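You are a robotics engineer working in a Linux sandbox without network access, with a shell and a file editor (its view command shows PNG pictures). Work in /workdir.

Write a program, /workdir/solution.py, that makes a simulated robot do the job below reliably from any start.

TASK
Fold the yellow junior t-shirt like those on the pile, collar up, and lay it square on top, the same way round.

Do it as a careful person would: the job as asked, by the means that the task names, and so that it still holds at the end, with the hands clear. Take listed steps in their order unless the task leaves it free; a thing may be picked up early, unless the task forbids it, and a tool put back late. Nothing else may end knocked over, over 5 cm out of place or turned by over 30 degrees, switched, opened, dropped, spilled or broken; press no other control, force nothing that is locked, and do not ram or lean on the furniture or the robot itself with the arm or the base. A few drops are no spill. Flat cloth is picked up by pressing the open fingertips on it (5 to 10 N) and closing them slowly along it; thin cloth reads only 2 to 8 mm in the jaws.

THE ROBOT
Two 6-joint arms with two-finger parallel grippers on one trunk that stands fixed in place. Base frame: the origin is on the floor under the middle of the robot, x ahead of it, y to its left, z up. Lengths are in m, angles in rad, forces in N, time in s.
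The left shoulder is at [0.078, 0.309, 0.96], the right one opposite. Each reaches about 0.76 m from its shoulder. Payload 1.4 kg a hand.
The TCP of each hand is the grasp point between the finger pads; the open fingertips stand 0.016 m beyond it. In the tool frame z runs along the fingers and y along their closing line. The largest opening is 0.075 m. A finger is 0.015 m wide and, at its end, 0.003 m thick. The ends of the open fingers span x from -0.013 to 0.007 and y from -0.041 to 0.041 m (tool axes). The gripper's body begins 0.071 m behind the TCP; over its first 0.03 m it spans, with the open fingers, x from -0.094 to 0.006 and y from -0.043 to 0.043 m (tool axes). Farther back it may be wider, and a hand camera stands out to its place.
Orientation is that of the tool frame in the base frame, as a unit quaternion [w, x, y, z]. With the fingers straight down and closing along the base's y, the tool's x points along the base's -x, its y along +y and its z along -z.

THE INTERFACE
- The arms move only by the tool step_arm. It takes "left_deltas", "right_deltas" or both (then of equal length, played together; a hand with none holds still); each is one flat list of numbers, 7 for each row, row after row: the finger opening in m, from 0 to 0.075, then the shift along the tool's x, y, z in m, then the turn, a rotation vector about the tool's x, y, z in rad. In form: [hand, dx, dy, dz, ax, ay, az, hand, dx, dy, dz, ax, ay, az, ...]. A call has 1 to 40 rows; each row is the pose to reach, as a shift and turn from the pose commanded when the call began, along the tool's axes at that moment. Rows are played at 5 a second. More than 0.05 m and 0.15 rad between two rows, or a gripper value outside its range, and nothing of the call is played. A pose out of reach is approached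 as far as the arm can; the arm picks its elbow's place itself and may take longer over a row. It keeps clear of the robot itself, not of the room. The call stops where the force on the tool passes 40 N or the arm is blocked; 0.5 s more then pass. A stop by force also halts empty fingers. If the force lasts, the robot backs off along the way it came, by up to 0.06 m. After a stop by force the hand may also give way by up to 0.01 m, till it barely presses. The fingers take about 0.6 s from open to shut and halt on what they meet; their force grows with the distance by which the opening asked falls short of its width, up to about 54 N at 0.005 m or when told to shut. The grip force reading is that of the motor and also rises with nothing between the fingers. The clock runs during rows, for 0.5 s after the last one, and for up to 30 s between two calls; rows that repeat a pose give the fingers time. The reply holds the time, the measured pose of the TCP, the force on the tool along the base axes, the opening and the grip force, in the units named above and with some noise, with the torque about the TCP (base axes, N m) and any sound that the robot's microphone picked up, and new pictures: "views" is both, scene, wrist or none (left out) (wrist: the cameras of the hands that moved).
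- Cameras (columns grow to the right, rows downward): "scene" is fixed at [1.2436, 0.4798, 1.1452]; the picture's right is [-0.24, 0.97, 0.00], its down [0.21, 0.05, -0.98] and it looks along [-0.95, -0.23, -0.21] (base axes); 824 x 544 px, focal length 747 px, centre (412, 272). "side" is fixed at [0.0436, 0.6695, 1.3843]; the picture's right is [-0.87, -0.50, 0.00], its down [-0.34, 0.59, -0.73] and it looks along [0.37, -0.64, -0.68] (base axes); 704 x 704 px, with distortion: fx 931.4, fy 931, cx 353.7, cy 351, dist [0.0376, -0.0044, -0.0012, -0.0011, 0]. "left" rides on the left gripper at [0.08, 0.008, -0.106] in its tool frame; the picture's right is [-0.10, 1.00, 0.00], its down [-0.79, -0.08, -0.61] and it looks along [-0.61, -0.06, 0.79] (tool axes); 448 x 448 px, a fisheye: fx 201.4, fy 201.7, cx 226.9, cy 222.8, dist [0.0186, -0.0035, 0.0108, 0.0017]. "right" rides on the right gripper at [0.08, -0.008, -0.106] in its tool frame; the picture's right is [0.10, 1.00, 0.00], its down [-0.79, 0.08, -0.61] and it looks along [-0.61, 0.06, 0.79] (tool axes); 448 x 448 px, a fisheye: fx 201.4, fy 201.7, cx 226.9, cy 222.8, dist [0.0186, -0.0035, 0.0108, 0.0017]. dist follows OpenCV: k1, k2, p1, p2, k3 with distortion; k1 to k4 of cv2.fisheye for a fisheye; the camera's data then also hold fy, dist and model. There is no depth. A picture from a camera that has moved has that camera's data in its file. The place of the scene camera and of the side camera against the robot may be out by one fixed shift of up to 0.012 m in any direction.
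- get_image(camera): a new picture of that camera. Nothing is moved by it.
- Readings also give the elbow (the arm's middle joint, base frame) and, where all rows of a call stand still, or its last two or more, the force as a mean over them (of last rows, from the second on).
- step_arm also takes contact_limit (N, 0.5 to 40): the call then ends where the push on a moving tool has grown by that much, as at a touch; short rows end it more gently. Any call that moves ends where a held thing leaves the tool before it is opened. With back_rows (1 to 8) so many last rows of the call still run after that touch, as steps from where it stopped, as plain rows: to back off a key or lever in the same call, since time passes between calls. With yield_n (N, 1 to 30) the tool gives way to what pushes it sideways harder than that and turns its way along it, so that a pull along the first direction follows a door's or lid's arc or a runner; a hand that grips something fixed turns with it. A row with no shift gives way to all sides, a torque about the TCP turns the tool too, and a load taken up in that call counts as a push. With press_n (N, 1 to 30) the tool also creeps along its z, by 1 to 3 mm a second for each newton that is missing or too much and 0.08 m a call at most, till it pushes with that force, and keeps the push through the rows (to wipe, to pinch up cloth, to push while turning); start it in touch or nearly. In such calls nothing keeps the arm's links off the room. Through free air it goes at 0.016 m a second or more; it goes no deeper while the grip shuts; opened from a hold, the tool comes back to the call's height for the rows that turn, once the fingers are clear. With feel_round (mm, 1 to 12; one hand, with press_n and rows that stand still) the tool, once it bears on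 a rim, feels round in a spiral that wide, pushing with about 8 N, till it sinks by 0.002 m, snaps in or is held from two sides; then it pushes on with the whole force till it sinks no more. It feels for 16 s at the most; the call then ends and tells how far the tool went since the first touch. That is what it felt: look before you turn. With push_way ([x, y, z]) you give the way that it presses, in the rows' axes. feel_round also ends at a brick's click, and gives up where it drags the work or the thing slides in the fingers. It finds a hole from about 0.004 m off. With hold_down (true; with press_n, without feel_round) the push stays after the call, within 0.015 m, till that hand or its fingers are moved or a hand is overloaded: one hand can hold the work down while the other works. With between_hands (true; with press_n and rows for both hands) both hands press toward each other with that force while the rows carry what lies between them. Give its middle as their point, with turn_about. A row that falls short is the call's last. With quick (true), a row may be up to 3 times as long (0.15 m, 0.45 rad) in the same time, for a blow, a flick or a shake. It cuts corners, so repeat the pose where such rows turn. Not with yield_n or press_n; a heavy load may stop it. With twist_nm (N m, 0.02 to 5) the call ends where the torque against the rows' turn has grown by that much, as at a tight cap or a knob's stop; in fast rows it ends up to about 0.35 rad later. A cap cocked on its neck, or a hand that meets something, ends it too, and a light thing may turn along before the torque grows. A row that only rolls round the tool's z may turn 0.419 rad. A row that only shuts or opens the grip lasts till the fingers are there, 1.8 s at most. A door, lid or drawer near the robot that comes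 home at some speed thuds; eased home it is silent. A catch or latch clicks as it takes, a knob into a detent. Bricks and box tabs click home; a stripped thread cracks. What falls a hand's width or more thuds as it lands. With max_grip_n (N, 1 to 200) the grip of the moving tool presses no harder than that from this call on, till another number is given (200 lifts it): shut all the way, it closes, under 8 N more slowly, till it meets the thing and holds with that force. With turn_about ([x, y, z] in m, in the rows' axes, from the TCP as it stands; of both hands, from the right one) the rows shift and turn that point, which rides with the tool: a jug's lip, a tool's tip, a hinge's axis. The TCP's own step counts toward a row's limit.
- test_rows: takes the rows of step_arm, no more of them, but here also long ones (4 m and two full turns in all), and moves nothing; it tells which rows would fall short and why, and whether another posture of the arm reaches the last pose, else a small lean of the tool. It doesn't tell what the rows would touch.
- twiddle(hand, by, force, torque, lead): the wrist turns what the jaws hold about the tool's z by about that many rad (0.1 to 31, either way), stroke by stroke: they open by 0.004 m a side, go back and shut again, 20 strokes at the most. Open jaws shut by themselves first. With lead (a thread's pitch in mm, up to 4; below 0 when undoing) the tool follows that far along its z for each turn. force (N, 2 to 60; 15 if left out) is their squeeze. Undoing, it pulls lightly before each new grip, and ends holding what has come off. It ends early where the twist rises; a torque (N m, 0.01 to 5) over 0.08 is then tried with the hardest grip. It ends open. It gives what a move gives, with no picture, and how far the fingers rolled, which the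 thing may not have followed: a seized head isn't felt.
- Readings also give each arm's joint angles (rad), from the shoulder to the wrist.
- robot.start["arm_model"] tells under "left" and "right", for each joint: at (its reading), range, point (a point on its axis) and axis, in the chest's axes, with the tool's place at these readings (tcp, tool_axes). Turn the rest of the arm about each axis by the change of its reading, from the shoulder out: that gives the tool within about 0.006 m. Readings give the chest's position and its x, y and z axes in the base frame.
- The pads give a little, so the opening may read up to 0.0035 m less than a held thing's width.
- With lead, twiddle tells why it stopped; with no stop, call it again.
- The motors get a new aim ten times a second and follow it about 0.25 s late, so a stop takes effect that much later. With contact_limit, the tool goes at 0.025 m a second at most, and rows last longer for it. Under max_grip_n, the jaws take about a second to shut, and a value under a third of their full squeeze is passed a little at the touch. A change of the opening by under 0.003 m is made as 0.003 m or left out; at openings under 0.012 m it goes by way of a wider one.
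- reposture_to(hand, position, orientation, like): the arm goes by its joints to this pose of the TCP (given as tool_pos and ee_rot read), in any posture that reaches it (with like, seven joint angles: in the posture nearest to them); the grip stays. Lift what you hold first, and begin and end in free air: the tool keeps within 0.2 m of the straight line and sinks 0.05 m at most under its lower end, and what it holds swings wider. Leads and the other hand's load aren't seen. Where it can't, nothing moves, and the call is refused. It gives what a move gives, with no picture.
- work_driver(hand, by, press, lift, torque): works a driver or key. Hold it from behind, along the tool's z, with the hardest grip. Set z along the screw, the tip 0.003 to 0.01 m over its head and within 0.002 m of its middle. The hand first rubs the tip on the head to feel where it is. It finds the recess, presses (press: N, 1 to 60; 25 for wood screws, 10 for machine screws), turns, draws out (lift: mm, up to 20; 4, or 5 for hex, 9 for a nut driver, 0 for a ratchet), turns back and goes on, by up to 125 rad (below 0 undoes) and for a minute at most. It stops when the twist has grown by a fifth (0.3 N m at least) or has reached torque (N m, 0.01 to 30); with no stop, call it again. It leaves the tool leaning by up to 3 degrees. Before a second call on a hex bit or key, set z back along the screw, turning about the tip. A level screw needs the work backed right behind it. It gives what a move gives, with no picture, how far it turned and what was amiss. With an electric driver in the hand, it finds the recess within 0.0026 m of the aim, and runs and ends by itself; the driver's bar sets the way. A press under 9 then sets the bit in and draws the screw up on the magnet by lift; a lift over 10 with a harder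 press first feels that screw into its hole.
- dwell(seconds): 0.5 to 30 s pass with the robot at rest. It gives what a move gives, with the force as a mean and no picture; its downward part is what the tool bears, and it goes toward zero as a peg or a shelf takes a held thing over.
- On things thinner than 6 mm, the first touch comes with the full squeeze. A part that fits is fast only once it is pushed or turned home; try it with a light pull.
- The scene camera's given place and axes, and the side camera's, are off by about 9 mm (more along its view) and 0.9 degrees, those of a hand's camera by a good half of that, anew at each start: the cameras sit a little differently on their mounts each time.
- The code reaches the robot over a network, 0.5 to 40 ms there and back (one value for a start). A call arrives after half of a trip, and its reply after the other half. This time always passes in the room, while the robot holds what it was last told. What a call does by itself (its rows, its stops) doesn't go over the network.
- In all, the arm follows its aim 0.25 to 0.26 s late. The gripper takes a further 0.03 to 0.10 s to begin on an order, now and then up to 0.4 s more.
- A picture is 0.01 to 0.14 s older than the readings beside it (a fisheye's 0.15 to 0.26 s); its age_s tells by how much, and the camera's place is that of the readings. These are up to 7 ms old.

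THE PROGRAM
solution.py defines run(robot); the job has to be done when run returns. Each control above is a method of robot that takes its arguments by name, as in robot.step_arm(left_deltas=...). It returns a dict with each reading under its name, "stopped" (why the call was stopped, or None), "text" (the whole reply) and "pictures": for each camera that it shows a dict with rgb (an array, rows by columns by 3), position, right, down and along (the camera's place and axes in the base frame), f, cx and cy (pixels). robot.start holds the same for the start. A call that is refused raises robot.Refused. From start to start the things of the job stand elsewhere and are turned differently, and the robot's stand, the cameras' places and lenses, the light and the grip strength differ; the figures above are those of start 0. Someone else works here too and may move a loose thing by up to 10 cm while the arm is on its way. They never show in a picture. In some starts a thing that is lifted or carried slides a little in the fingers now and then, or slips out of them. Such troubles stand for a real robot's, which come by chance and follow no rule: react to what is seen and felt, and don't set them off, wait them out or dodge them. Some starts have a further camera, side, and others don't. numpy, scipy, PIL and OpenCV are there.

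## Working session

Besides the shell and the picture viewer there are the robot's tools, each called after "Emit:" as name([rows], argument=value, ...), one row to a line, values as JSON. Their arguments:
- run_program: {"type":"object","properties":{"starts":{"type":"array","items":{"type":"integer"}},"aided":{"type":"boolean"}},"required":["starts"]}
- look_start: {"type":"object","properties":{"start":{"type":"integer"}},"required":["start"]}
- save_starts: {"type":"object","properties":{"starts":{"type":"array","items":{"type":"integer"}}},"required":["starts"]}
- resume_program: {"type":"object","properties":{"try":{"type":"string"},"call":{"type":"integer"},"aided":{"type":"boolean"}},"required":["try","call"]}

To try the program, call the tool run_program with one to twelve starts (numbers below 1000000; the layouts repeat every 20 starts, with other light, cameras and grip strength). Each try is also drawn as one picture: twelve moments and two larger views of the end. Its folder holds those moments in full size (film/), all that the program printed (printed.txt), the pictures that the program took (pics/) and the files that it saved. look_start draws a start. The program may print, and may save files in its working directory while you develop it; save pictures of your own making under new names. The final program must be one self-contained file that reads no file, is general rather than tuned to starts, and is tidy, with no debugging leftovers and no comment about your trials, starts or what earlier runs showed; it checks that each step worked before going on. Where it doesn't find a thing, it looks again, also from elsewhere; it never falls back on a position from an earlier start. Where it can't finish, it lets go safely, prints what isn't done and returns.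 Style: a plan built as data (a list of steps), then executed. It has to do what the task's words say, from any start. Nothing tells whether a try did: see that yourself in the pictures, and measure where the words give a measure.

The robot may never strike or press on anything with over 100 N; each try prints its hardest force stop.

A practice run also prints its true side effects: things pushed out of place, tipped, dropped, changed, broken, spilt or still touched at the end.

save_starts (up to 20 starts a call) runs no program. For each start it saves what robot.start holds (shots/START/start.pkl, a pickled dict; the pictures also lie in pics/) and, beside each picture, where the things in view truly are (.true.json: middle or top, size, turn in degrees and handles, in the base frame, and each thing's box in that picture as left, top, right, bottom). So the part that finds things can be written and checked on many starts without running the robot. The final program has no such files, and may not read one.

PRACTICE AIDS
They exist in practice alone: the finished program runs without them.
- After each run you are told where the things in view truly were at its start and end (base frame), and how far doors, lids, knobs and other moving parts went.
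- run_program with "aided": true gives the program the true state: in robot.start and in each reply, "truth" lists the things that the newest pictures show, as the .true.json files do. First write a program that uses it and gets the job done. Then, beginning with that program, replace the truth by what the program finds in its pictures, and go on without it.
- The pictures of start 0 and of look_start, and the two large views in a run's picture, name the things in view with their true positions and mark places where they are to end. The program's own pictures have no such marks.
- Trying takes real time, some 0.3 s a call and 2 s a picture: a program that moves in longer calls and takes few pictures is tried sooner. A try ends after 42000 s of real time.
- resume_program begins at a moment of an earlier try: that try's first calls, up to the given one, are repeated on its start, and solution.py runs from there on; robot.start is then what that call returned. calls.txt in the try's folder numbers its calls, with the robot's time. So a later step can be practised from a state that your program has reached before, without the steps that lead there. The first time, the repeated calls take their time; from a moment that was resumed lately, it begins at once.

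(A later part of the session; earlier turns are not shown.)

```bash
cd /workdir; wc -l src/*.py; cat src/h_plan.py; cat src/b_arm.py
```

```text
  103 src/a_head.py
  450 src/b_arm.py
  247 src/c_view.py
  231 src/d_find.py
  181 src/e_push.py
  137 src/f_site.py
  392 src/g_job.py
   49 src/h_plan.py
 1790 total
# ---------------------------------------------------------------- the plan

Step = namedtuple("Step", "name action tries")
PLAN = [
    Step("find the pile and the loose shirt", Job.survey, 3),
    Step("make room to spread the shirt", Job.room_to_spread, 3),
    Step("open the shirt out", Job.open_out, 4),
    Step("spread the shirt flat", Job.spread, 4),
    Step("make room to fold it", Job.room_to_fold, 3),
    Step("fold the shirt in half", Job.fold_in_half, 4),
    Step("have the pile where both hands reach it", Job.fetch_pile, 3),
    Step("fold its sides under and lay it on the pile", Job.fold_onto_pile, 4),
    Step("pat the folded shirt even", Job.pat_down, 2),
    Step("slide the pile back to its place", Job.return_pile, 3),
]
ANEW, TIDY_UP = 1, len(PLAN) - 1  # the steps to go on with when the shirt is crumpled, and when a step is given up


def run(robot):
    job = Job(robot)
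    execute(job)  # DEV


def execute(job, number=0):  # DEV
    robot = job.motion.robot  # DEV
    failures, undone = dict.fromkeys(PLAN, 0), []
    number = 0
    while number < len(PLAN):
        step = PLAN[number]
        job.failures = failures[step]
        job.log('>>', step.action.__name__)
        try:
            step.action(job)
            number += 1
        except (Setback, robot.Refused) as setback:
            print(f"Could not {step.name}: {setback}")
            job.log('>> SETBACK', repr(setback))
            job.hook('setback')
            failures[step] += 1
            if failures[step] == step.tries:
                undone += PLAN[number:max(TIDY_UP, number + 1)]
                number = max(TIDY_UP, number + 1)
            elif isinstance(setback, Crumpled):
                number = ANEW
            try:
                job.free_hands()
            except (Setback, robot.Refused) as trouble:
                print(f"Could not lay the shirt down: {trouble}")
    print("Not done: " + "; ".join(step.name for step in undone) if undone else "The shirt lies folded on the pile.")
# ---------------------------------------------------------------- the arms

class Arm:
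    """Kinematics of one arm. Joints: heading, shoulder, elbow, wrist pitch, wrist yaw, roll."""

    UPPER, FORE, BEND, WRIST, SHOULDER = 0.264, 0.2522, 0.24, 0.0739, 0.02
    TIP = np.array([-0.003, 0.0, 0.016])  # fingertip from the TCP, tool axes
    HAND = np.array([0.0437, 0.0, 0.1665]) + TIP  # fingertip from the wrist
    LOW = np.array([-2.5, -1.5, 0.0, -1.536, -1.536, -2.059])
    HIGH = np.array([2.5, 2.059, 3.054, 1.536, 1.536, 2.059])
    STIFFNESS = np.array([46.0, 70.0, 65.0, 20.0, 10.0, 4.0])
    # How far friction keeps each joint behind its aim, at least and for the weight it bears; how far it sags.
    FRICTION, FRICTION_BY_WEIGHT, SAG = np.array([[4.8, 2, 9, 8.5, 8, 8], [0, 9.5, 0, 0, 0, 0], [0, 2, 2, 1, 0, 0]]) / 1000
    # Outermost points of the hand from the fingertip: camera, rail ends, motor.
    CORNERS = np.array([[0.086, 0, -0.138], [-0.037, 0.065, -0.116], [-0.037, -0.065, -0.116],
                        [-0.087, 0, -0.116]])
    # The arm as balls: link, centre in the link's axes, radius.
    BALLS = np.array([
        (0, 0, 0, .12, .04), (0, 0, 0, .2, .046), (0, 0, 0, .273, .062),
        (1, -.035, 0, .06, .062), (1, -.032, 0, .121, .04), (1, 0, 0, .186, .036),
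        (2, 0, 0, .013, .048), (2, 0, 0, .083, .036), (2, -.069, 0, .076, .034),
        (3, -.047, 0, -.14, .034), (3, -.05, .03, -.095, .028), (3, -.05, -.03, -.095, .028),
        (3, -.085, 0, -.095, .02), (3, .085, 0, -.13, .018), (3, -.02, 0, -.05, .022),
        (3, 0, 0, -.01, .01)])
    # Errors found by calibration: joint zeros, sag under weight, camera turn, camera shift, base shift.
    USUAL = np.r_[np.zeros(6), rad([0, 0.25, -1.3, 0.6, 0.5, 0]), np.zeros(9)]
    SPREAD = np.r_[[0.04] * 6, rad([0.01, 0.1, 0.4, 0.3, 0.5, 0.3]), [0.007] * 3, [0.004] * 3, [0.01] * 3]

    def __init__(self, hand):
        self.nominal_base = np.array([0.06, 0.3 if hand == "left" else -0.3, 0.96])
        self.errors = self.USUAL.copy()
        self.parked = self.solve(self.base * [1, 1.4, 1] + [0.3, 0, 0], downward(0))[0]

    @property
    def base(self):
        return self.nominal_base + self.errors[18:]

    def links(self, q):
        """Origin and frame of upper arm, forearm, wrist and hand (the last at the fingertip)."""
        heading = turn(2, q[..., 0])
        upper = heading @ turn(1, q[..., 1])
        fore = upper @ turn(1, q[..., 2] - self.BEND)
        wrist = upper @ turn(1, q[..., 2] + q[..., 3])
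        tool = wrist @ turn(0, -q[..., 4]) @ turn(2, q[..., 5])
        shoulder = self.base + self.SHOULDER * heading[..., 0]
        elbow = shoulder + self.UPPER * upper[..., 2]
        hinge = elbow + self.FORE * fore[..., 2]
        tip = hinge + self.WRIST * wrist[..., 2] + tool @ self.HAND
        return [Pose(shoulder, upper), Pose(elbow, fore), Pose(hinge, wrist), Pose(tip, tool)]

    def pose(self, q):
        return self.links(q)[3]

    def solve(self, tip, frame):
        """Joints for a pose, and the arm's length that is left to spare."""
        wrist = tip - frame @ self.HAND - self.base
        heading = np.arctan2(wrist[..., 1], wrist[..., 0])
        local = turn(2, -heading) @ frame
        pitch = np.arctan2(local[..., 0, 2], local[..., 2, 2]) % (2 * np.pi)
        local = turn(1, -pitch) @ local
        yaw = np.arcsin(np.clip(local[..., 1, 2], -1, 1))
        roll = np.arctan2(-local[..., 0, 1], local[..., 0, 0])
        out = np.hypot(wrist[..., 0], wrist[..., 1]) - self.SHOULDER - self.WRIST * np.sin(pitch)
        up = wrist[..., 2] - self.WRIST * np.cos(pitch)
        span = np.hypot(out, up)
        bend = np.arccos(np.clip((span ** 2 - self.UPPER ** 2 - self.FORE ** 2)
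                                 / (2 * self.UPPER * self.FORE), -1, 1))
        shoulder = np.arctan2(out, up) - np.arctan2(self.FORE * np.sin(bend),
                                                    self.UPPER + self.FORE * np.cos(bend))
        elbow = bend + self.BEND
        q = np.stack([heading, shoulder, elbow, pitch - shoulder - elbow, yaw, roll], -1)
        return q, self.UPPER + self.FORE - span

    def freedom(self, q, spare, tip, frame):
        """How far a posture is from joint limits, full stretch and the robot's own beam."""
        read = q - self.errors[:6]
        limits = (np.minimum(read - self.LOW, self.HIGH - read) * [1, 1, 1, 1, 1, 2]).min(-1)
        points = tip[..., None, :] + np.vstack([self.CORNERS, np.zeros(3)]) @ np.swapaxes(frame, -1, -2)
        beam = np.maximum(points[..., 0] - 0.185, abs(points[..., 1]) - 0.53).min(-1)
        wrist = (tip - frame @ self.HAND - [0.205, np.inf, 0.89]).max(-1)
        return np.minimum(limits, 8 * np.minimum(spare, np.minimum(beam, wrist)))

    def postures(self, tip, frame):
        """Joints, frames and freedom for poses, the roll being given up where it runs out."""
        roll = self.solve(tip, frame)[0][..., 5] - self.errors[5]
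        frame = frame @ turn(2, np.clip(roll, -2, 2) - roll)
        q, spare = self.solve(tip, frame)
        return q, frame, self.freedom(q, spare, np.broadcast_to(tip, q.shape[:-1] + (3,)), frame)

    def balls(self, q):
        """The balls' centres where the robot itself takes them to be."""
        links = self.links(q - self.errors[:6])
        return np.stack([links[int(b[0])].tip + links[int(b[0])].frame @ b[1:4] for b in self.BALLS], -2) - self.errors[18:]

    def axes(self, q):
        """A point on each joint's axis, and its direction."""
        upper, fore, wrist, hand = self.links(q)
        centre = wrist.tip + self.WRIST * wrist.frame[..., 2]
        across = upper.frame[..., 1]
        return (np.stack([self.base + 0 * centre, upper.tip, fore.tip, wrist.tip, centre, centre], -2),
                np.stack([UP + 0 * centre, across, across, across, -wrist.frame[..., 0],
                          hand.frame[..., 2]], -2))

    def torques(self, q, point, force):
        points, directions = self.axes(q)
        return (np.cross(point[..., None, :] - points, force) * directions).sum(-1)

    def weight(self, q):
        """The torque of the arm's weight in each joint, as a share of its usual size."""
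        points = self.axes(q)[0]
        hand = points[..., 4, :] + self.pose(q).frame @ [0.005, 0, 0.05]
        masses = [(points[..., 1:3, :].mean(-2), 1.4, 2), (points[..., 2:4, :].mean(-2), 1.0, 3),
                  (points[..., 4, :], 0.8, 4), (hand, 0.7, 6)]
        total = sum(self.torques(q, centre, -9.8 * mass * UP) * (np.arange(6) < borne_by)
                    for centre, mass, borne_by in masses)
        return total / [1, 8, 5, 1, 0.5, 0.5]

    def misreading(self, q):
        """True joint angles less those that the motors read."""
        return self.errors[:6] + self.errors[6:12] * self.weight(q)

    def as_read(self, q):
        return q - self.misreading(q - self.misreading(q))

    def pressing(self, q, force):
        """The aim under which the soft arm stays at q and pushes with that force."""
        return q + self.torques(q, self.pose(q).tip, force[..., None, :]) / self.STIFFNESS

    def trailing(self, path):
        """By how much the joints stay short of their aim along a path, from its second posture on."""
        senses = np.tanh(np.diff(path, axis=0) / (0.3 * length(np.diff(self.pose(path).tip, axis=0))[:, None] + 1e-6))
        return np.vstack([np.zeros(6), (self.FRICTION + self.FRICTION_BY_WEIGHT * self.weight(path[1:])) * senses - self.SAG])


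def gap(left, right):
    """Clearance between two arms given as balls."""
    radii = Arm.BALLS[:, 4]
    distance = np.linalg.norm(left[..., :, None, :] - right[..., None, :, :], axis=-1)
    return (distance - radii[:, None] - radii).min((-1, -2))


class Motion:
    """Moves the arms. Poses are true ones; what the motors are told is corrected for their errors."""

    LEANS = rad(np.array([(out, side) for out in np.arange(-40, 105, 4) for side in np.arange(-32, 33, 8)]))
    GAP = 0.028
    log = staticmethod(lambda *a: None)  # DEV
    trace = []  # DEV
    CLEAR = 0.003

    def __init__(self, robot):
        self.robot = robot
        self.reply = robot.start
        self.arms = {hand: Arm(hand) for hand in HANDS}
        self.aim = {hand: self.reading(hand) for hand in HANDS}
        self.jaws = {hand: min(0.075, self.opening(hand)) for hand in HANDS}

    def reading(self, hand):
        w, x, y, z = self.reply[hand + "_ee_rot"]
        frame = Rotation.from_quat([x, y, z, w]).as_matrix()
        arm = self.arms[hand]
        return arm.solve(self.reply[hand + "_tool_pos"] + frame @ Arm.TIP + arm.errors[18:], frame)[0]

    def opening(self, hand):
        return self.reply[hand + "_opening"]

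    def aimed(self, hand):
        return self.aim[hand] + self.arms[hand].misreading(self.aim[hand])

    def reached(self, hand):
        q = self.reading(hand)
        return q + self.arms[hand].misreading(q)

    def pose(self, hand):
        return self.arms[hand].pose(self.aimed(hand))

    def tip(self, hand):
        return self.arms[hand].pose(self.reached(hand)).tip

    def lag(self, hand):
        return self.tip(hand) - self.pose(hand).tip

    def height(self, hand):
        return self.tip(hand)[2]

    def play(self, rows, jaws=None, views="none", tries=3, **options):
        """Send rows of joint angles; jaws is one opening, or one for each row."""
        count = len(next(iter(rows.values())))
        deltas, ends = {}, {}
        for hand, q in rows.items():
            arm = self.arms[hand]
            aims = np.clip(arm.as_read(np.asarray(q)[:40]), Arm.LOW + 0.01, Arm.HIGH - 0.01)
            openings = np.broadcast_to(self.jaws[hand] if jaws is None else jaws, count)[:40]
            start, poses = arm.pose(self.aim[hand]), arm.pose(aims)
            shift = (poses.tip - start.tip - (poses.frame - start.frame) @ Arm.TIP) @ start.frame
            deltas[hand + "_deltas"] = np.column_stack([openings, shift, rotvec(start.frame, poses.frame)]).ravel().tolist()
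            ends[hand] = aims[-1], float(openings[-1])
        self.reply = self.robot.step_arm(views=views if count <= 40 else "none", **deltas, **options)
        stopped, short = self.reply["stopped"], re.search(r"out of reach.*?row (\d+)", self.reply["text"])
        for hand, (aim, opening) in ends.items():
            self.aim[hand], self.jaws[hand] = aim, opening
            if stopped or short:
                self.aim_anew(hand, settle=not stopped)
        if stopped or (short and not tries):
            raise Setback(f"a move ended early ({stopped or 'out of reach'})")
        if short or count > 40:
            first, lead = (min(int(short[1]), count - 1), 3) if short else (40, 1)
            rest = {hand: [*np.linspace(self.aimed(hand), q[first], lead + 1)[1:], *q[first + 1:]] for hand, q in rows.items()}
            if np.ndim(jaws):
                jaws = [jaws[first]] * lead + list(jaws[first + 1:])
            self.play(rest, jaws, views, tries - bool(short), **options)

    def aim_anew(self, hand, settle):
        """Take up the aim from where the hand is; after a pose out of reach the robot has to be told so."""
        self.aim[hand] = self.reading(hand)
        if settle:
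            try:
                position, orientation, like = (np.asarray(self.reply[f"{hand}_{name}"]).tolist()
                                               for name in ("tool_pos", "ee_rot", "joint angles"))
                self.reply = self.robot.reposture_to(hand=hand, position=position, orientation=orientation, like=like)
            except self.robot.Refused:
                pass

    def follow(self, paths, speed, hold=0, **options):
        """Play closely spaced joint paths at a steady pace."""
        pace = 1e-6
        for hand, q in paths.items():
            tip, frame = self.arms[hand].pose(q)
            shifts = np.linalg.norm(np.diff(tip - frame @ Arm.TIP, axis=0), axis=1)
            turns = np.linalg.norm(rotvec(frame[:-1], frame[1:]), axis=1)
            pace = np.maximum(pace, np.maximum(shifts / (speed / 5), turns / 0.13))
        clock = np.r_[0, np.cumsum(pace)]
        count = int(np.ceil(clock[-1]))
        times = np.arange(1, count + hold + 1) / count * clock[-1]
        self.play({hand: np.column_stack([np.interp(times, clock, joint) for joint in q.T])
                   for hand, q in paths.items()}, **options)

    def options(self, hand, pose, level, before=None, line=np.zeros(3)):
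        """Postures that lean away from a pose, with the cost of each; turning a line that the hand holds costs extra."""
        arm = self.arms[hand]
        heading = bearing(pose.tip - arm.base)
        leans = self.LEANS @ [unit(heading - np.pi / 2), unit(heading)]
        q, frame, freedom = arm.postures(pose.tip, spin(leans) @ pose.frame)
        lowest = pose.tip[2] + (frame[:, 2] @ Arm.CORNERS.T).min(-1)
        fault = 40 * np.maximum(0, 0.1 - freedom) + 150 * np.maximum(0, TABLE + 0.025 - lowest)
        cost = self.LEANS ** 2 @ [1, 1.5] + level * frame[:, 2, 1] ** 2 + length(frame @ (line @ pose.frame) - line) ** 2 + fault
        if before is not None:
            cost = cost + 0.3 * ((q - before) ** 2).sum(-1)
        return q, cost

    def parking(self):
        """The one posture of each hand that is out of the way."""
        return {hand: (arm.parked[None], np.zeros(1)) for hand, arm in self.arms.items()}

    def pick(self, options):
        """The cheapest of the hands' postures that keep the arms apart, and their cost."""
        best = []
        for hand in HANDS:
            q, cost = options.get(hand, (self.aimed(hand)[None], np.zeros(1)))
            order = np.argsort(cost)[:60]
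            best.append((q[order], cost[order]))
        for count in (1, 12, 60):
            left, right = (self.arms[hand].balls(q[:count]) for hand, (q, _) in zip(HANDS, best))
            tight = np.maximum(0, self.GAP - gap(left[:, None], right[None]))
            if not tight.all():
                break
        total = best[0][1][:count, None] + best[1][1][None, :count] + 150 * tight
        picks = np.unravel_index(total.argmin(), total.shape)
        return {hand: q[i] for hand, (q, _), i in zip(HANDS, best, picks) if hand in options}, total.min()

    def choose(self, poses, level=0.0, before=None, straight=False):
        """Joints as near to the poses as reach and room allow, and their cost; straight spares the line between the hands."""
        line = 1.5 * unit(bearing(poses["left"].tip - poses["right"].tip)) if straight else np.zeros(3)
        return self.pick({hand: self.options(hand, pose, level, before and before[hand], line)
                          for hand, pose in poses.items()})

    def carry(self, waypoints, speed=0.15, exact=False, **options):
        """Move the fingertips along straight lines through waypoints, each a pose for each hand."""
        last = {hand: self.pose(hand) for hand in waypoints[0]}
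        chosen = [{hand: self.aimed(hand) for hand in last}]
        for goal in waypoints:
            shifts = {hand: goal[hand].tip - last[hand].tip for hand in last}
            turns = {hand: rotvec(last[hand].frame, goal[hand].frame) for hand in last}
            count = int(max(length(shifts[hand]) / 0.03 + length(turns[hand]) / 0.25 for hand in last)) + 1
            for share in np.arange(1, count + 1) / count:
                poses = {hand: Pose(tip + share * shifts[hand], frame @ spin(share * turns[hand]))
                         for hand, (tip, frame) in last.items()}
                chosen.append(self.choose(poses, before=chosen[-1], straight=exact)[0])
            last = goal
        paths = {hand: np.array([q[hand] for q in chosen]) for hand in last}
        self.follow({hand: q + exact * self.arms[hand].trailing(q) for hand, q in paths.items()}, speed, **options)

    def sweep(self, hand, poses, forces, speed, steer=0.0):
        """Move a fingertip exactly from pose to pose, making up for friction, for the forces it exerts,
        and for that share of its drift."""
        arm, start, before, drift = self.arms[hand], self.reached(hand), np.zeros(3), np.zeros(3)
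        for tip, frame, force in zip(*poses, forces):
            end = arm.solve(tip - drift, frame)[0]
            q = arm.solve(np.linspace(arm.pose(start).tip, tip - drift, 9), arm.pose(np.linspace(start, end, 9)).frame)[0]
            aims = arm.pressing(q, np.linspace(before, force, 9)) + arm.trailing(q)
            self.follow({hand: np.vstack([self.aimed(hand), aims[1:]])}, speed)
            start, before, drift = end, force, np.clip(drift + steer * (self.tip(hand) - tip), -0.012, 0.012)
            self.trace.append((hand, self.tip(hand), tip))  # DEV

    def sink(self, hand):
        """Lower a hand in small steps till it stands on the table; gives the height read there."""
        for step in range(7):
            before, (tip, frame) = self.height(hand), self.pose(hand)
            self.play({hand: [self.arms[hand].solve(tip - 0.006 * UP, frame)[0]]})
            self.log('    sink %.4f' % (before - self.height(hand)))  # DEV
            if step and before - self.height(hand) < 0.003 and before < TABLE + 0.02:
                break
        return self.height(hand)

    def push(self, hand, poses, forces):
        """Feel for the table, then go through these poses and forces, just clear of it."""
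        self.jaws[hand] = 0.002
        self.hover({hand: select(poses, 0)})
        tip, frame = select(poses, [0, 0])
        self.sweep(hand, Pose(tip + np.outer([0.05, 0.013], UP), frame), np.zeros((2, 3)), 0.08)
        level = self.sink(hand) - tip[0, 2]
        self.log('    level %.4f' % level)  # DEV
        poses = Pose(poses.tip + (self.CLEAR + (level if -0.008 < level < 0.016 else 0)) * UP, poses.frame)
        self.trace.clear()  # DEV
        self.sweep(hand, poses, forces, 0.06, 0.7)
        self.report({hand: (poses, forces)})  # DEV
        self.rise([hand])

    def drag(self, hand, spot, way, distance, force):
        """Press the closed fingertips on what lies at a pose, and draw them along in short steps, ever harder till they move."""
        self.jaws[hand] = 0.002
        self.hover({hand: spot})
        self.touch({hand: spot})
        arm, start, gone, pull = self.arms[hand], self.tip(hand), -0.01, 0.0
        while gone < distance - 0.008 and pull < 17:
            aim = arm.pressing(arm.solve(start + (gone + 0.01) * way, spot.frame)[0], pull * way - force * UP)
            self.follow({hand: np.array([self.aimed(hand), aim])}, 0.08)
            before, gone = gone, (self.tip(hand) - start) @ way
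            pull += gone - before < 0.006
        self.log('    dragged', pull, self.tip(hand) - start)  # DEV
        self.follow({hand: np.array([self.aimed(hand), self.reached(hand)])}, 0.1)
        self.rise([hand])

    def shift(self, shifts, speed=0.15, **options):
        """Move hands by a vector each, without turning them."""
        poses = {hand: self.pose(hand) for hand in shifts}
        self.carry([{hand: Pose(tip + shifts[hand], frame) for hand, (tip, frame) in poses.items()}],
                   speed, **options)

    def glide(self, joints, **options):
        """Go through free air by the joints, on a route that keeps the arms apart and off the work."""
        start = {hand: self.aimed(hand) for hand in HANDS}
        goal = {**start, **joints}
        parked = {hand: arm.parked for hand, arm in self.arms.items()}
        detours = [[], [{**start, "left": goal["left"]}], [{**start, "right": goal["right"]}],
                   [{**start, "left": parked["left"]}, {**goal, "left": parked["left"]}],
                   [{**start, "right": parked["right"]}, {**goal, "right": parked["right"]}], [parked]]
        routes = []
        for detour in detours:
            stops = [start, *detour, goal]
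            paths = {hand: np.vstack([np.linspace(a[hand], b[hand], 30) for a, b in zip(stops, stops[1:])])
                     for hand in HANDS}
            routes.append((self.hazard(paths), len(routes), paths))
            if routes[-1][0] < 0.002:
                break
        paths = min(routes)[2]
        self.follow({hand: q for hand, q in paths.items() if hand in joints or np.ptp(q, axis=0).any()},
                    0.22, **options)

    def hazard(self, paths):
        """By how much a route comes too near the other arm, the robot's beam or the work."""
        def worse(values, enough):
            return max(0, min(enough, values[0], values[-1]) - values.min())

        total = worse(gap(*(self.arms[hand].balls(paths[hand]) for hand in HANDS)), self.GAP)
        for hand, q in paths.items():
            tip, frame = self.arms[hand].pose(q)
            total += worse(tip[:, 2], TRAVEL - 0.03) + worse(self.arms[hand].freedom(q, 1, tip, frame), 0.05)
        return total

    def hover(self, spots):
        """Go to above these poses; a hand with none goes out of the way."""
        options = self.parking()
        for hand, (tip, frame) in spots.items():
            options[hand] = self.options(hand, Pose(at(tip, max(TRAVEL - 0.01, tip[2] + 0.05)), frame), 0)
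        self.glide(self.pick(options)[0])

    def rise(self, hands):
        self.shift({hand: max(0.02, TRAVEL - self.pose(hand).tip[2]) * UP for hand in hands}, 0.12)

    def touch(self, spots):
        """Lower the fingertips till they meet what lies at these poses; gives how they trailed in the air."""
        self.carry([{hand: Pose(tip + 0.03 * UP, frame) for hand, (tip, frame) in spots.items()}], 0.12, hold=1)
        lags = {hand: self.lag(hand) for hand in spots}
        free = dict(spots)
        for height in np.arange(0.002, -0.035, -0.008):
            self.follow({hand: np.array([self.aimed(hand), self.arms[hand].solve(tip - lags[hand] + height * UP, frame)[0]])
                         for hand, (tip, frame) in free.items()}, 0.06)
            free = {hand: spot for hand, spot in free.items() if (self.lag(hand) - lags[hand])[2] < 0.004}
            if not free:
                return lags
        raise Setback("the fingertips met nothing")

    def levelled(self, spots, pile):
        """Poses near these, clear of the pile, in which both fingertips of each hand are on one level, and their cost."""
        options, twists = self.parking(), rad([0, -20, 20, -40, 40])
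        for hand, (tip, frame) in spots.items():
            q, costs = zip(*(self.options(hand, Pose(tip, turn(2, twist) @ frame), 12) for twist in twists))
            q, costs = np.concatenate(q), (costs + 1.5 * twists[:, None] ** 2).ravel()
            frames = self.arms[hand].pose(q).frame
            overhang = frames[..., 2] @ frame[:, 0]  # the fingers' wide backs would catch cloth
            corners = tip + Arm.CORNERS @ frames.transpose(0, 2, 1)
            bump = np.minimum(pile.depth(corners) + 0.04, PILE_TOP + 0.035 - corners[..., 2]).max(1)
            options[hand] = q, costs + 5 * np.maximum(0, overhang - 0.35) + 150 * np.maximum(0, bump)
        joints, cost = self.pick(options)
        return {hand: self.arms[hand].pose(joints[hand]) for hand in spots}, cost

    def pinch(self, spots, jaws, force=8.0):
        """Press the open fingertips on the cloth at these poses and close them along it."""
        self.jaws.update(dict.fromkeys(spots, jaws))
        self.hover(spots)
        lags = self.touch(spots)
        rows = {}
        for hand, (tip, frame) in spots.items():
            arm = self.arms[hand]
            tip = at(tip, min(self.height(hand), tip[2] + 0.008)) - lags[hand] * [1, 1, 0.5]
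            aim = arm.pressing(arm.solve(tip, frame)[0], -force * UP)
            rows[hand] = [(self.aimed(hand) + aim) / 2] + [aim - [0, 0.0005 * row, 0, 0, 0, 0] for row in range(7)]
        self.play(rows, [jaws] * 2 + [0] * 6, max_grip_n=40)

    def pat(self, point, pile):
        """Press lightly on a point on the pile, with the hand that reaches it best."""
        spots, _ = min((self.levelled({hand: Pose(point, downward(bearing(point - arm.base)))}, pile)
                        for hand, arm in self.arms.items()), key=lambda choice: choice[1])
        self.jaws.update(dict.fromkeys(spots, 0.03))
        self.hover(spots)
        self.carry([spots], 0.06, hold=5)
        self.log('    pat', [(h, self.height(h) - PILE_TOP) for h in spots])  # DEV
        self.rise(spots)

    def tension(self):
        """By how much the cloth between the hands holds them back."""
        across = self.pose("left").tip - self.pose("right").tip
        return (self.lag("right") - self.lag("left")) @ across / length(across)

    def let_go(self, hands, jaws=0.03):
        """Open the fingers, draw them back out of the cloth and rise."""
        self.play({hand: [self.aimed(hand)] * 3 for hand in hands}, jaws)
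        self.shift({hand: -0.05 * self.pose(hand).frame[:, 2] for hand in hands}, 0.1)
        self.rise(hands)
```

```bash
cd /workdir; cat src/g_job.py
```

```text
# ---------------------------------------------------------------- the job

# Where the right hand looks round at first (the left mirrors it): fingertip, yaw, tilt, way of the tilt.
SURVEY = [((0.42, -0.14, 0.97), 0, 0, 0), ((0.50, -0.26, 0.98), 95, 15, 0), ((0.56, -0.24, 1.08), 15, 50, 15),
          ((0.60, -0.20, 0.95), -60, 35, 10), ((0.33, -0.20, 0.93), 50, 20, 100), ((0.42, -0.36, 0.97), -105, 0, 0),
          ((0.42, -0.42, 0.99), -15, 20, -105)]


# How cloth is pinched (lean of the fingers, their opening) and drawn taut (step in width, pull on the hands).
Hold = namedtuple("Hold", "lean jaws stride tension")
SLEEVES, HEM, SIDES = Hold(36, 0.05, 0.05, 0.028), Hold(10, 0.035, 0.03, 0.02), Hold(10, 0.032, 0.02, 0.018)
ANY_CLOTH, FOUR_LAYERS = 0.0009, 0.005  # the least that the shut jaws read
ONE_EDGE = 0.0055  # and the most
STEEP, REACH = 0.62, 0.68  # how far from an arm's base its fingers still point steeply down, and still pinch cloth
PRESS = 8.0  # the fingertips' force when they drag the pile
HEAP = 0.05  # a shirt that covers less area than this lies in a heap


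def grips(left, right, hold):
    """The hands' poses to pinch the cloth at two spots."""
    return abreast(at((left + right) / 2, TABLE), bearing(left - right) - np.pi / 2, length(left - right), rad(hold.lean))


class Job:
    log = hook = staticmethod(lambda *a: None)  # DEV

    def __init__(self, robot):
        self.motion = Motion(robot)
        self.arms = self.motion.arms
        self.lenses = {hand: Lens(robot.start["pictures"][hand], self.arms[hand].pose(self.motion.reading(hand)))
                       for hand in HANDS}
        self.calibration = Calibration(self.arms)
        self.table = self.shirt = None  # outlines
        self.middle, self.heading = None, 0.0  # where the loose shirt lies
        self.pile = self.home = None  # where the pile is, and where it belongs
        self.half_site = self.pile_site = None  # where the shirt is folded in half, and where it is laid on the pile
        self.waiting_site = None  # where the pile stands till then, if it is in the way
        self.way_back = None  # plans the pushes that take the pile home
        self.top_print = None  # once the shirt is on the pile: the pile's place as seen from the shirt's
        self.failures = 0  # how often the present step has failed

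    # ---- looking

    def photograph(self, joints, hands=None):
        """Go to these joints and take a picture with each of the hands."""
        self.motion.jaws.update(dict.fromkeys(joints, Lens.JAWS))
        self.motion.glide(joints, hold=2, views="wrist")
        readings = {hand: self.motion.reading(hand) for hand in HANDS}
        views = [View(hand, self.lenses[hand], self.motion.reply["pictures"][hand]["rgb"], readings, self.arms)
                 for hand in hands or joints]
        self.calibration.place(views)
        for view in views:
            self.calibration.add(view)
        return views

    def look(self, points, spots):
        """Look at points from above a spot for each hand; a hand with none keeps out of the way."""
        options = {hand: self.lenses[hand].vantages(self.arms[hand], points, spot) for hand, spot in spots.items()}
        return self.photograph(self.motion.pick({**self.motion.parking(), **options})[0], spots)

    def nearer_hand(self, point):
        return min(HANDS, key=lambda hand: length(point - self.arms[hand].base))

    def tie(self, sights, z):
        for part in (1, 2):
            self.calibration.tie([sight.view for sight in sights], [sight[part] for sight in sights], z)
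        self.calibration.fit()

    def look_everywhere(self):
        views = []
        for tip, yaw, tilt, toward in SURVEY:
            poses = {hand: Pose(np.array(tip) * [1, side, 1] + 0.03 * self.failures * UP,
                                downward(rad(side * yaw + 10 * self.failures), rad(tilt), rad(side * toward)))
                     for hand, side in zip(HANDS, (-1, 1))}
            views += self.photograph(self.motion.choose(poses)[0])
        self.calibration.fit()
        return views

    def survey(self):
        """Look all round: find the arms' errors, the pile, the table and the loose shirt."""
        views = self.look_everywhere()
        sights = agreeing(prints(views, PRINT_LEVEL, (0.4, 0), 1.0), PRINT_LEVEL)
        if not sights:
            raise Setback("the pile is not in sight")
        self.tie(sights, PRINT_LEVEL)
        self.pile = place_of(sights, PRINT_LEVEL)
        self.table = find_table(views, self.pile.middle)
        self.shirt = Shape(views, Plot(self.pile.middle, 0.7, 0.004), self.table, self.pile)
        self.middle = self.shirt.middle
        self.find_pile(both=True)
        self.choose_sites()

    def choose_sites(self):
        self.way_back = Pusher(self.arms, self.table, self.pile, Pusher.LADEN)
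        way_out = Pusher(self.arms, self.table, self.pile, Pusher.BARE, outward=True)
        self.half_site, self.pile_site = folding_sites(self.motion, self.table, way_out, self.way_back)
        self.waiting_site = waiting_site(self.motion, self.table, way_out, self.half_site, self.pile_site)
        self.log('   sites', self.half_site, self.pile_site, self.waiting_site)

    def look_round(self, reach):
        """Look at the loose shirt from four sides."""
        points = at(self.middle, TABLE) + np.vstack([reach * unit(np.arange(8) * np.pi / 4), np.zeros(3)])
        self.calibration.forget_shirts()
        views = []
        for way in rad([45, 135]):
            views += self.look(points, {"left": self.middle + 0.14 * unit(way), "right": self.middle - 0.14 * unit(way)})
        self.calibration.fit()
        return views

    def find_shirt(self, reach, z=None):
        """Find the loose shirt's outline; if its print shows on the level z, give the place that it tells."""
        views = self.look_round(reach)
        sights = agreeing(prints(views, z, self.middle, 0.18), z) if z else []
        sights = [sight for sight in sights if length(at(sight.view.ground(sight.flag, z), 0) - self.pile.middle) > 0.12]
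        if sights:
            self.tie(sights, z)
        try:
            self.shirt = Shape(views, Plot(self.middle, 0.4, 0.002), self.table, self.pile)
        except Setback:
            self.middle = Shape(self.look_everywhere(), Plot(self.middle, 0.8, 0.004), self.table, self.pile).middle
            raise
        self.middle = self.shirt.middle
        return self.shirt.squared(place_of(sights, z)) if sights else None

    # ---- the shirt

    def take(self, spots, jaws, least=ANY_CLOTH, most=np.inf):
        """Pinch the cloth at a spot for each hand; gives the poses taken."""
        spots, cost = self.motion.levelled(spots, Outline(pile_points(self.pile)))
        self.log('   take cost %.2f' % cost)
        if cost > 6:
            raise Setback("the hands cannot reach the shirt")
        self.motion.pinch(spots, jaws)
        self.log('   took', [self.motion.opening(hand) for hand in HANDS])
        if min(self.motion.opening(hand) for hand in spots) < least:
            raise Setback("a hand got too little cloth")
        if max(self.motion.opening(hand) for hand in spots) > most:
            raise Setback("a hand got too much cloth")
        return spots

    def carry(self, path, **options):
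        """Move the cloth that the hands hold."""
        try:
            self.motion.carry(path, **options)
        except Setback as setback:
            raise Crumpled(setback) from setback
        if min(self.motion.opening(hand) for hand in path[0]) < ANY_CLOTH:
            raise Crumpled("the cloth slipped out of a hand")

    def drawn_near(self, left, right):
        """Two spots on the cloth; one that its own hand cannot reach, the other hand first draws nearer and outward."""
        spots = dict(zip(HANDS, (left, right)))
        for hand, (tip, frame) in grips(left, right, SLEEVES).items():
            base, helper = at(self.arms[hand].base, 0), other(hand)
            if length(spots[hand] - base) > REACH:
                outward = unit(bearing(spots[hand] - spots[helper]))
                spots[hand] = base + STEEP * unit(bearing(spots[hand] + 0.12 * outward - base))
                frame = self.take({helper: Pose(tip, frame)}, SLEEVES.jaws)[helper].frame
                self.carry([{helper: Pose(point, frame)} for point in (tip + 0.025 * UP, at(spots[hand], TABLE + 0.015))])
                self.motion.let_go([helper])
                self.hook('drawn')
        return spots.values()

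    def hang_and_lay(self, left, right, hold, laying, site):
        """Pinch the cloth at two spots, lift it, draw it taut by feel, and lay it down."""
        width = length(left - right)
        spots = self.take(grips(left, right, hold), hold.jaws, most=ONE_EDGE + 0.001 * self.failures)
        path = [{hand: Pose(tip + height * UP, frame) for hand, (tip, frame) in spots.items()} for height in (0.02, 0.14)]
        while width < 0.56:
            self.carry(path + waypoints(laying._replace(width=width), site)[:1])
            excess = self.motion.tension() - hold.tension
            self.log('   width %.3f tension %.3f' % (width, excess + hold.tension))
            if excess > -0.008:
                width -= np.clip(excess / 0.6, -0.02, 0.04)
                break
            path, width = [], width + hold.stride
        self.hook('hang')
        self.carry(waypoints(laying._replace(width=width), site))
        self.motion.let_go(HANDS)
        self.laid(laying, site)

    def laid(self, laying, site):
        self.middle, self.heading = site.middle + np.mean(laying.distances) * unit(site.heading), site.heading

    def open_site(self):
        return spreading_site(self.motion, self.table, [self.pile], BY_SLEEVES)[0]

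    def open_out(self):
        """Hang the shirt up by its sleeves, and lay it down with the hem toward the robot."""
        seen = self.find_shirt(0.12) if self.shirt.area < HEAP else self.find_shirt(0.2, TABLE + 0.008)
        self.hook('heap')
        inset, cuff = (0.011, 0.005, 0.017, 0.023)[self.failures], self.shirt.cuff()
        if self.shirt.covers(Place(self.middle, self.heading), -0.13, 0.13, 0.12) > 0.995 or (seen and self.shirt.area > HEAP):
            ways = (seen.heading if seen else self.heading) + np.array([1.4, -1.4])
            spots = [self.shirt.outermost(way) - 2 * inset * unit(way) for way in ways]
        else:
            corner, along, inward = cuff or (self.shirt.farthest(self.middle), 0, 0)
            far = self.shirt.farthest(corner)
            way = (corner - far) / length(corner - far)
            spots = corner + (0.03 * along + 0.017 * inward if cuff else -inset * way), far + inset * way
        self.hang_and_lay(*self.drawn_near(*sorted(spots, key=bearing, reverse=True)), SLEEVES, BY_SLEEVES, self.open_site())

    def spread(self):
        """Hang the shirt up by its hem, and lay it out flat with the collar away from the robot."""
        site, _ = spreading_site(self.motion, self.table, [self.pile, self.waiting_site or self.pile_site], BY_HEM)
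        self.find_shirt(0.18)
        self.hook('hem')
        left, right = self.shirt.end(self.heading)
        if length(left - right) < 0.2:
            raise Crumpled("the hem does not lie open")
        across = (left - right) / length(left - right)
        inward, inset = np.cross(across, UP), 0.02 + 0.006 * self.failures
        self.hang_and_lay(left + inset * (inward - across), right + inset * (inward + across), HEM, BY_HEM, site)

    def find_print(self, reach, z):
        seen = self.find_shirt(reach, z)
        self.hook('print')
        if not seen:
            raise Crumpled("the print does not show")
        return seen

    def fold_in_half(self):
        """Lift the shirt by the line across its middle, and lay it down with the collar half on top."""
        middle, heading = seen = self.find_print(0.2, TABLE + 0.005)
        line = crosswise(Place(middle - 0.124 * unit(heading), heading))
        edges = np.array(self.shirt.span(line, 0.02))
        self.log('   flat', seen, edges, self.shirt.covers(seen, -0.26, 0.055, 0.135), self.shirt.area)
        if self.shirt.covers(seen, -0.26, 0.055, 0.135) < 0.98 - 0.02 * self.failures or np.ptp(edges) > 0.37:
            raise Crumpled("the shirt does not lie flat")
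        self.hang_and_lay(*(line.middle + edge * unit(line.heading) for edge in edges + [0.022, -0.022]),
                          SIDES, IN_HALF, clear_of(self.pile, IN_HALF, self.half_site))

    def fold_onto_pile(self):
        """Lift the shirt by one fold line, so that this side falls behind, and lay it on the pile over the other."""
        self.find_pile(both=True)
        seen = self.find_print(0.17, TABLE + 0.015)
        back, front = self.shirt.span(seen, 0.08)
        self.log('   half', seen, back, front, self.shirt.span(seen, 0.2), self.shirt.covers(seen, back + 0.012, 0.05, 0.135))
        if not 0.21 < np.ptp(self.shirt.span(seen, 0.2)) < 0.26 or self.shirt.covers(seen, back + 0.012, 0.05, 0.135) < 0.96:
            raise Crumpled("the shirt is not folded in half")
        left = unit(seen.heading + np.pi / 2)
        aside = np.mean(self.shirt.span(Place(seen.middle + (back + 0.03) * unit(seen.heading), bearing(left)), 0.008))
        seen = seen._replace(middle=seen.middle + np.clip(0.7 * aside + 0.003, -0.008, 0.008) * left)  # both flaps alike
        edge = self.shirt.span(Place(seen.middle + FOLD_LINE * left, seen.heading), 0.02)[0]
        grip = edge + 0.085 - 0.004 * self.failures
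        self.log('   edge %.3f aside %.3f' % (edge, aside))
        held = Place(seen.middle + grip * unit(seen.heading), seen.heading)
        goal = Place(self.pile.middle + (grip - (front + back) / 2 + 0.013) * unit(self.pile.heading), self.pile.heading)
        path = waypoints(ON_PILE, crosswise(goal))
        self.take(side_grip(held), 0.074, FOUR_LAYERS - 0.0004 * self.failures)
        self.carry(waypoints(BY_SIDE, crosswise(held)) + path[:1])
        self.hook('hang')
        self.carry(path[1:], speed=0.11, exact=True)
        self.motion.let_go(HANDS, 0.025)
        self.middle, self.top_print = self.pile.middle, (np.zeros(3), 0.0)

    def inspect(self):
        """Look how the folded shirt lies on the pile; gives the spots where it stands up."""
        z, views = PILE_TOP + 0.025, self.look_round(0.15)
        sights = agreeing(prints(views, z, self.middle, 0.1), z)
        self.hook('laid')
        if not sights:
            raise Setback("the print does not show")
        seen = place_of(sights, z)
        self.top_print = (self.pile.middle - seen.middle) @ turn(2, seen.heading), wrap(self.pile.heading - seen.heading)
        self.log('   top print', self.top_print)
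        return bulges(views, self.pile)

    def pat_down(self):
        """Pat the folded shirt till it lies even."""
        for _ in range(2):
            spots = self.inspect()
            self.log('   bulges', [np.round((spot - self.pile.middle) @ turn(2, self.pile.heading) * 1000)[:2] for spot in spots])
            if not spots:
                return
            for spot in spots[:5]:
                self.motion.pat(at(spot, PILE_TOP + 0.004), Outline(pile_points(self.pile)))
        self.inspect()

    def free_hands(self):
        """Lay down what the hands still hold, let go and rise. One hand alone draws the cloth out across the robot's front."""
        shut = [hand for hand in HANDS if self.motion.jaws[hand] == 0]
        holding = [hand for hand in shut if self.motion.opening(hand) >= ANY_CLOTH]
        if any(self.motion.height(hand) > TABLE + 0.11 for hand in holding):
            site, width = self.open_site(), length(self.motion.pose("left").tip - self.motion.pose("right").tip)
            self.motion.rise(HANDS)
            if len(holding) == 1:
                way, width = site.heading + (np.pi / 2 if "left" in holding else -np.pi / 2), 0
                site = Place(site.middle + 0.1 * unit(site.heading) - 0.08 * unit(way), way)
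                self.motion.glide({other(holding[0]): self.arms[other(holding[0])].parked})
            path = waypoints(BY_SLEEVES._replace(width=width), site)
            self.motion.carry([{hand: poses[hand] for hand in holding} for poses in path])
            self.laid(BY_SLEEVES, site)
        if shut:
            self.motion.let_go(shut)
        self.motion.rise(HANDS)

    # ---- the pile

    def find_pile(self, both=False):
        """Look where the pile has got to, from further sides if need be."""
        z = PRINT_LEVEL if self.top_print is None else PILE_TOP + 0.02
        middle, hand = self.pile.middle, self.nearer_hand(self.pile.middle)
        points = rectangle(self.pile, -0.09, 0.04, 0.07) + z * UP
        self.calibration.forget_shirts()
        for aside in ([0, 0, 0], [0.1, -0.08, 0], [-0.1, -0.08, 0], [0, 0.12, 0]):
            views = self.look(points, {hand: middle + aside})
            if both:
                views += self.look(points, {other(hand): middle + aside})
            sights = agreeing(prints(views, z, middle, 0.18), z)
            if sights:
                if len(sights) > 1 and self.top_print is None:
                    self.tie(sights, z)
                seen = place_of(sights, z)
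                offset, swing = self.top_print or (np.zeros(3), 0)
                self.pile = Place(seen.middle + turn(2, seen.heading) @ offset, seen.heading + swing)
                return
        raise Setback("the pile is not in sight")

    def push_pile(self, pusher):
        """Push the pile, stroke by stroke, till no stroke takes it nearer to its goal."""
        for _ in range(20):
            best = pusher.next_stroke(self.pile)
            if not best:
                break
            stroke, hand, path = best
            pusher.failed.append(contact(self.pile, stroke)[0])
            self.motion.push(hand, *path)
            pusher.failed.pop()
            self.pile = pushed(self.pile, stroke)
            self.log('   stroke', hand, stroke, self.pile)
            self.find_pile()
            self.hook('pushed')

    def check_pile(self, goal, tolerance):
        away, askew = misplacement(self.pile, goal)
        if away > tolerance or askew > rad(25):
            raise Setback("the pile is not where it should be")

    def drag_pile(self, goal):
        """Press on the pile as near to its middle as steep fingers reach, and draw it a little way toward a point."""
        hand, top = self.nearer_hand(self.pile.middle), Outline(pile_points(self.pile))
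        outward, way = self.pile.middle - at(self.arms[hand].base, 0), unit(bearing(goal - self.pile.middle))
        point = at(self.pile.middle - max(0, 1 - STEEP / length(outward)) * outward, PILE_TOP)
        distances = np.arange(0.02, 0.07, 0.005)
        distances = distances[top.depth(point + np.outer(distances, way)) > 0.022]  # fingers that slip stay on the pile
        if len(distances):
            distance = min(distances[-1], length(goal - self.pile.middle))
            spots, _ = self.motion.levelled({hand: Pose(point, downward(bearing(outward)))}, top)
            self.log('    drag', hand, distance, np.degrees(np.arccos(-spots[hand].frame[2, 2])))
            self.motion.drag(hand, spots[hand], way, distance, PRESS)
            self.pile = self.pile._replace(middle=self.pile.middle + distance * way)
            self.find_pile()
            self.hook('pushed')

    def slide_pile(self, waiting):
        """Take the pile to where it waits, or to where the shirt is laid on it, unless it is there."""
        self.find_pile()
        if self.home is None:
            self.home = self.pile
            if misplacement(self.way_back.goal, self.home)[0] > 0.015:
                self.choose_sites()
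        site = waiting and self.waiting_site or self.pile_site
        away, askew = misplacement(self.pile, site)
        if away > 0.03 or askew > rad(15):
            self.find_shirt(0.2)
            berth = (0.03, 60) if self.shirt.area < HEAP else (0.01, 10)  # a brushed heap would hide its cuff
            pusher = Pusher(self.arms, self.table, site, Pusher.BARE, Obstacle(self.shirt.outline(), *berth))
            for reluctance in (Pusher.DRAGGING, 0.2):
                goal = pusher.drag_goal(self.pile, reluctance)
                for _ in range(6):
                    if length(goal - self.pile.middle) > 0.025:
                        self.drag_pile(goal)
                self.push_pile(pusher)
            self.check_pile(site, 0.045 + 0.015 * self.failures)

    def room_to_spread(self):
        if self.waiting_site:
            self.slide_pile(waiting=True)

    def room_to_fold(self):
        self.slide_pile(waiting=True)

    def fetch_pile(self):
        self.slide_pile(waiting=False)

    def return_pile(self):
        if self.home:
            if self.failures:
                self.find_pile()
            self.push_pile(self.way_back)
            self.check_pile(self.home, 0.04)
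```

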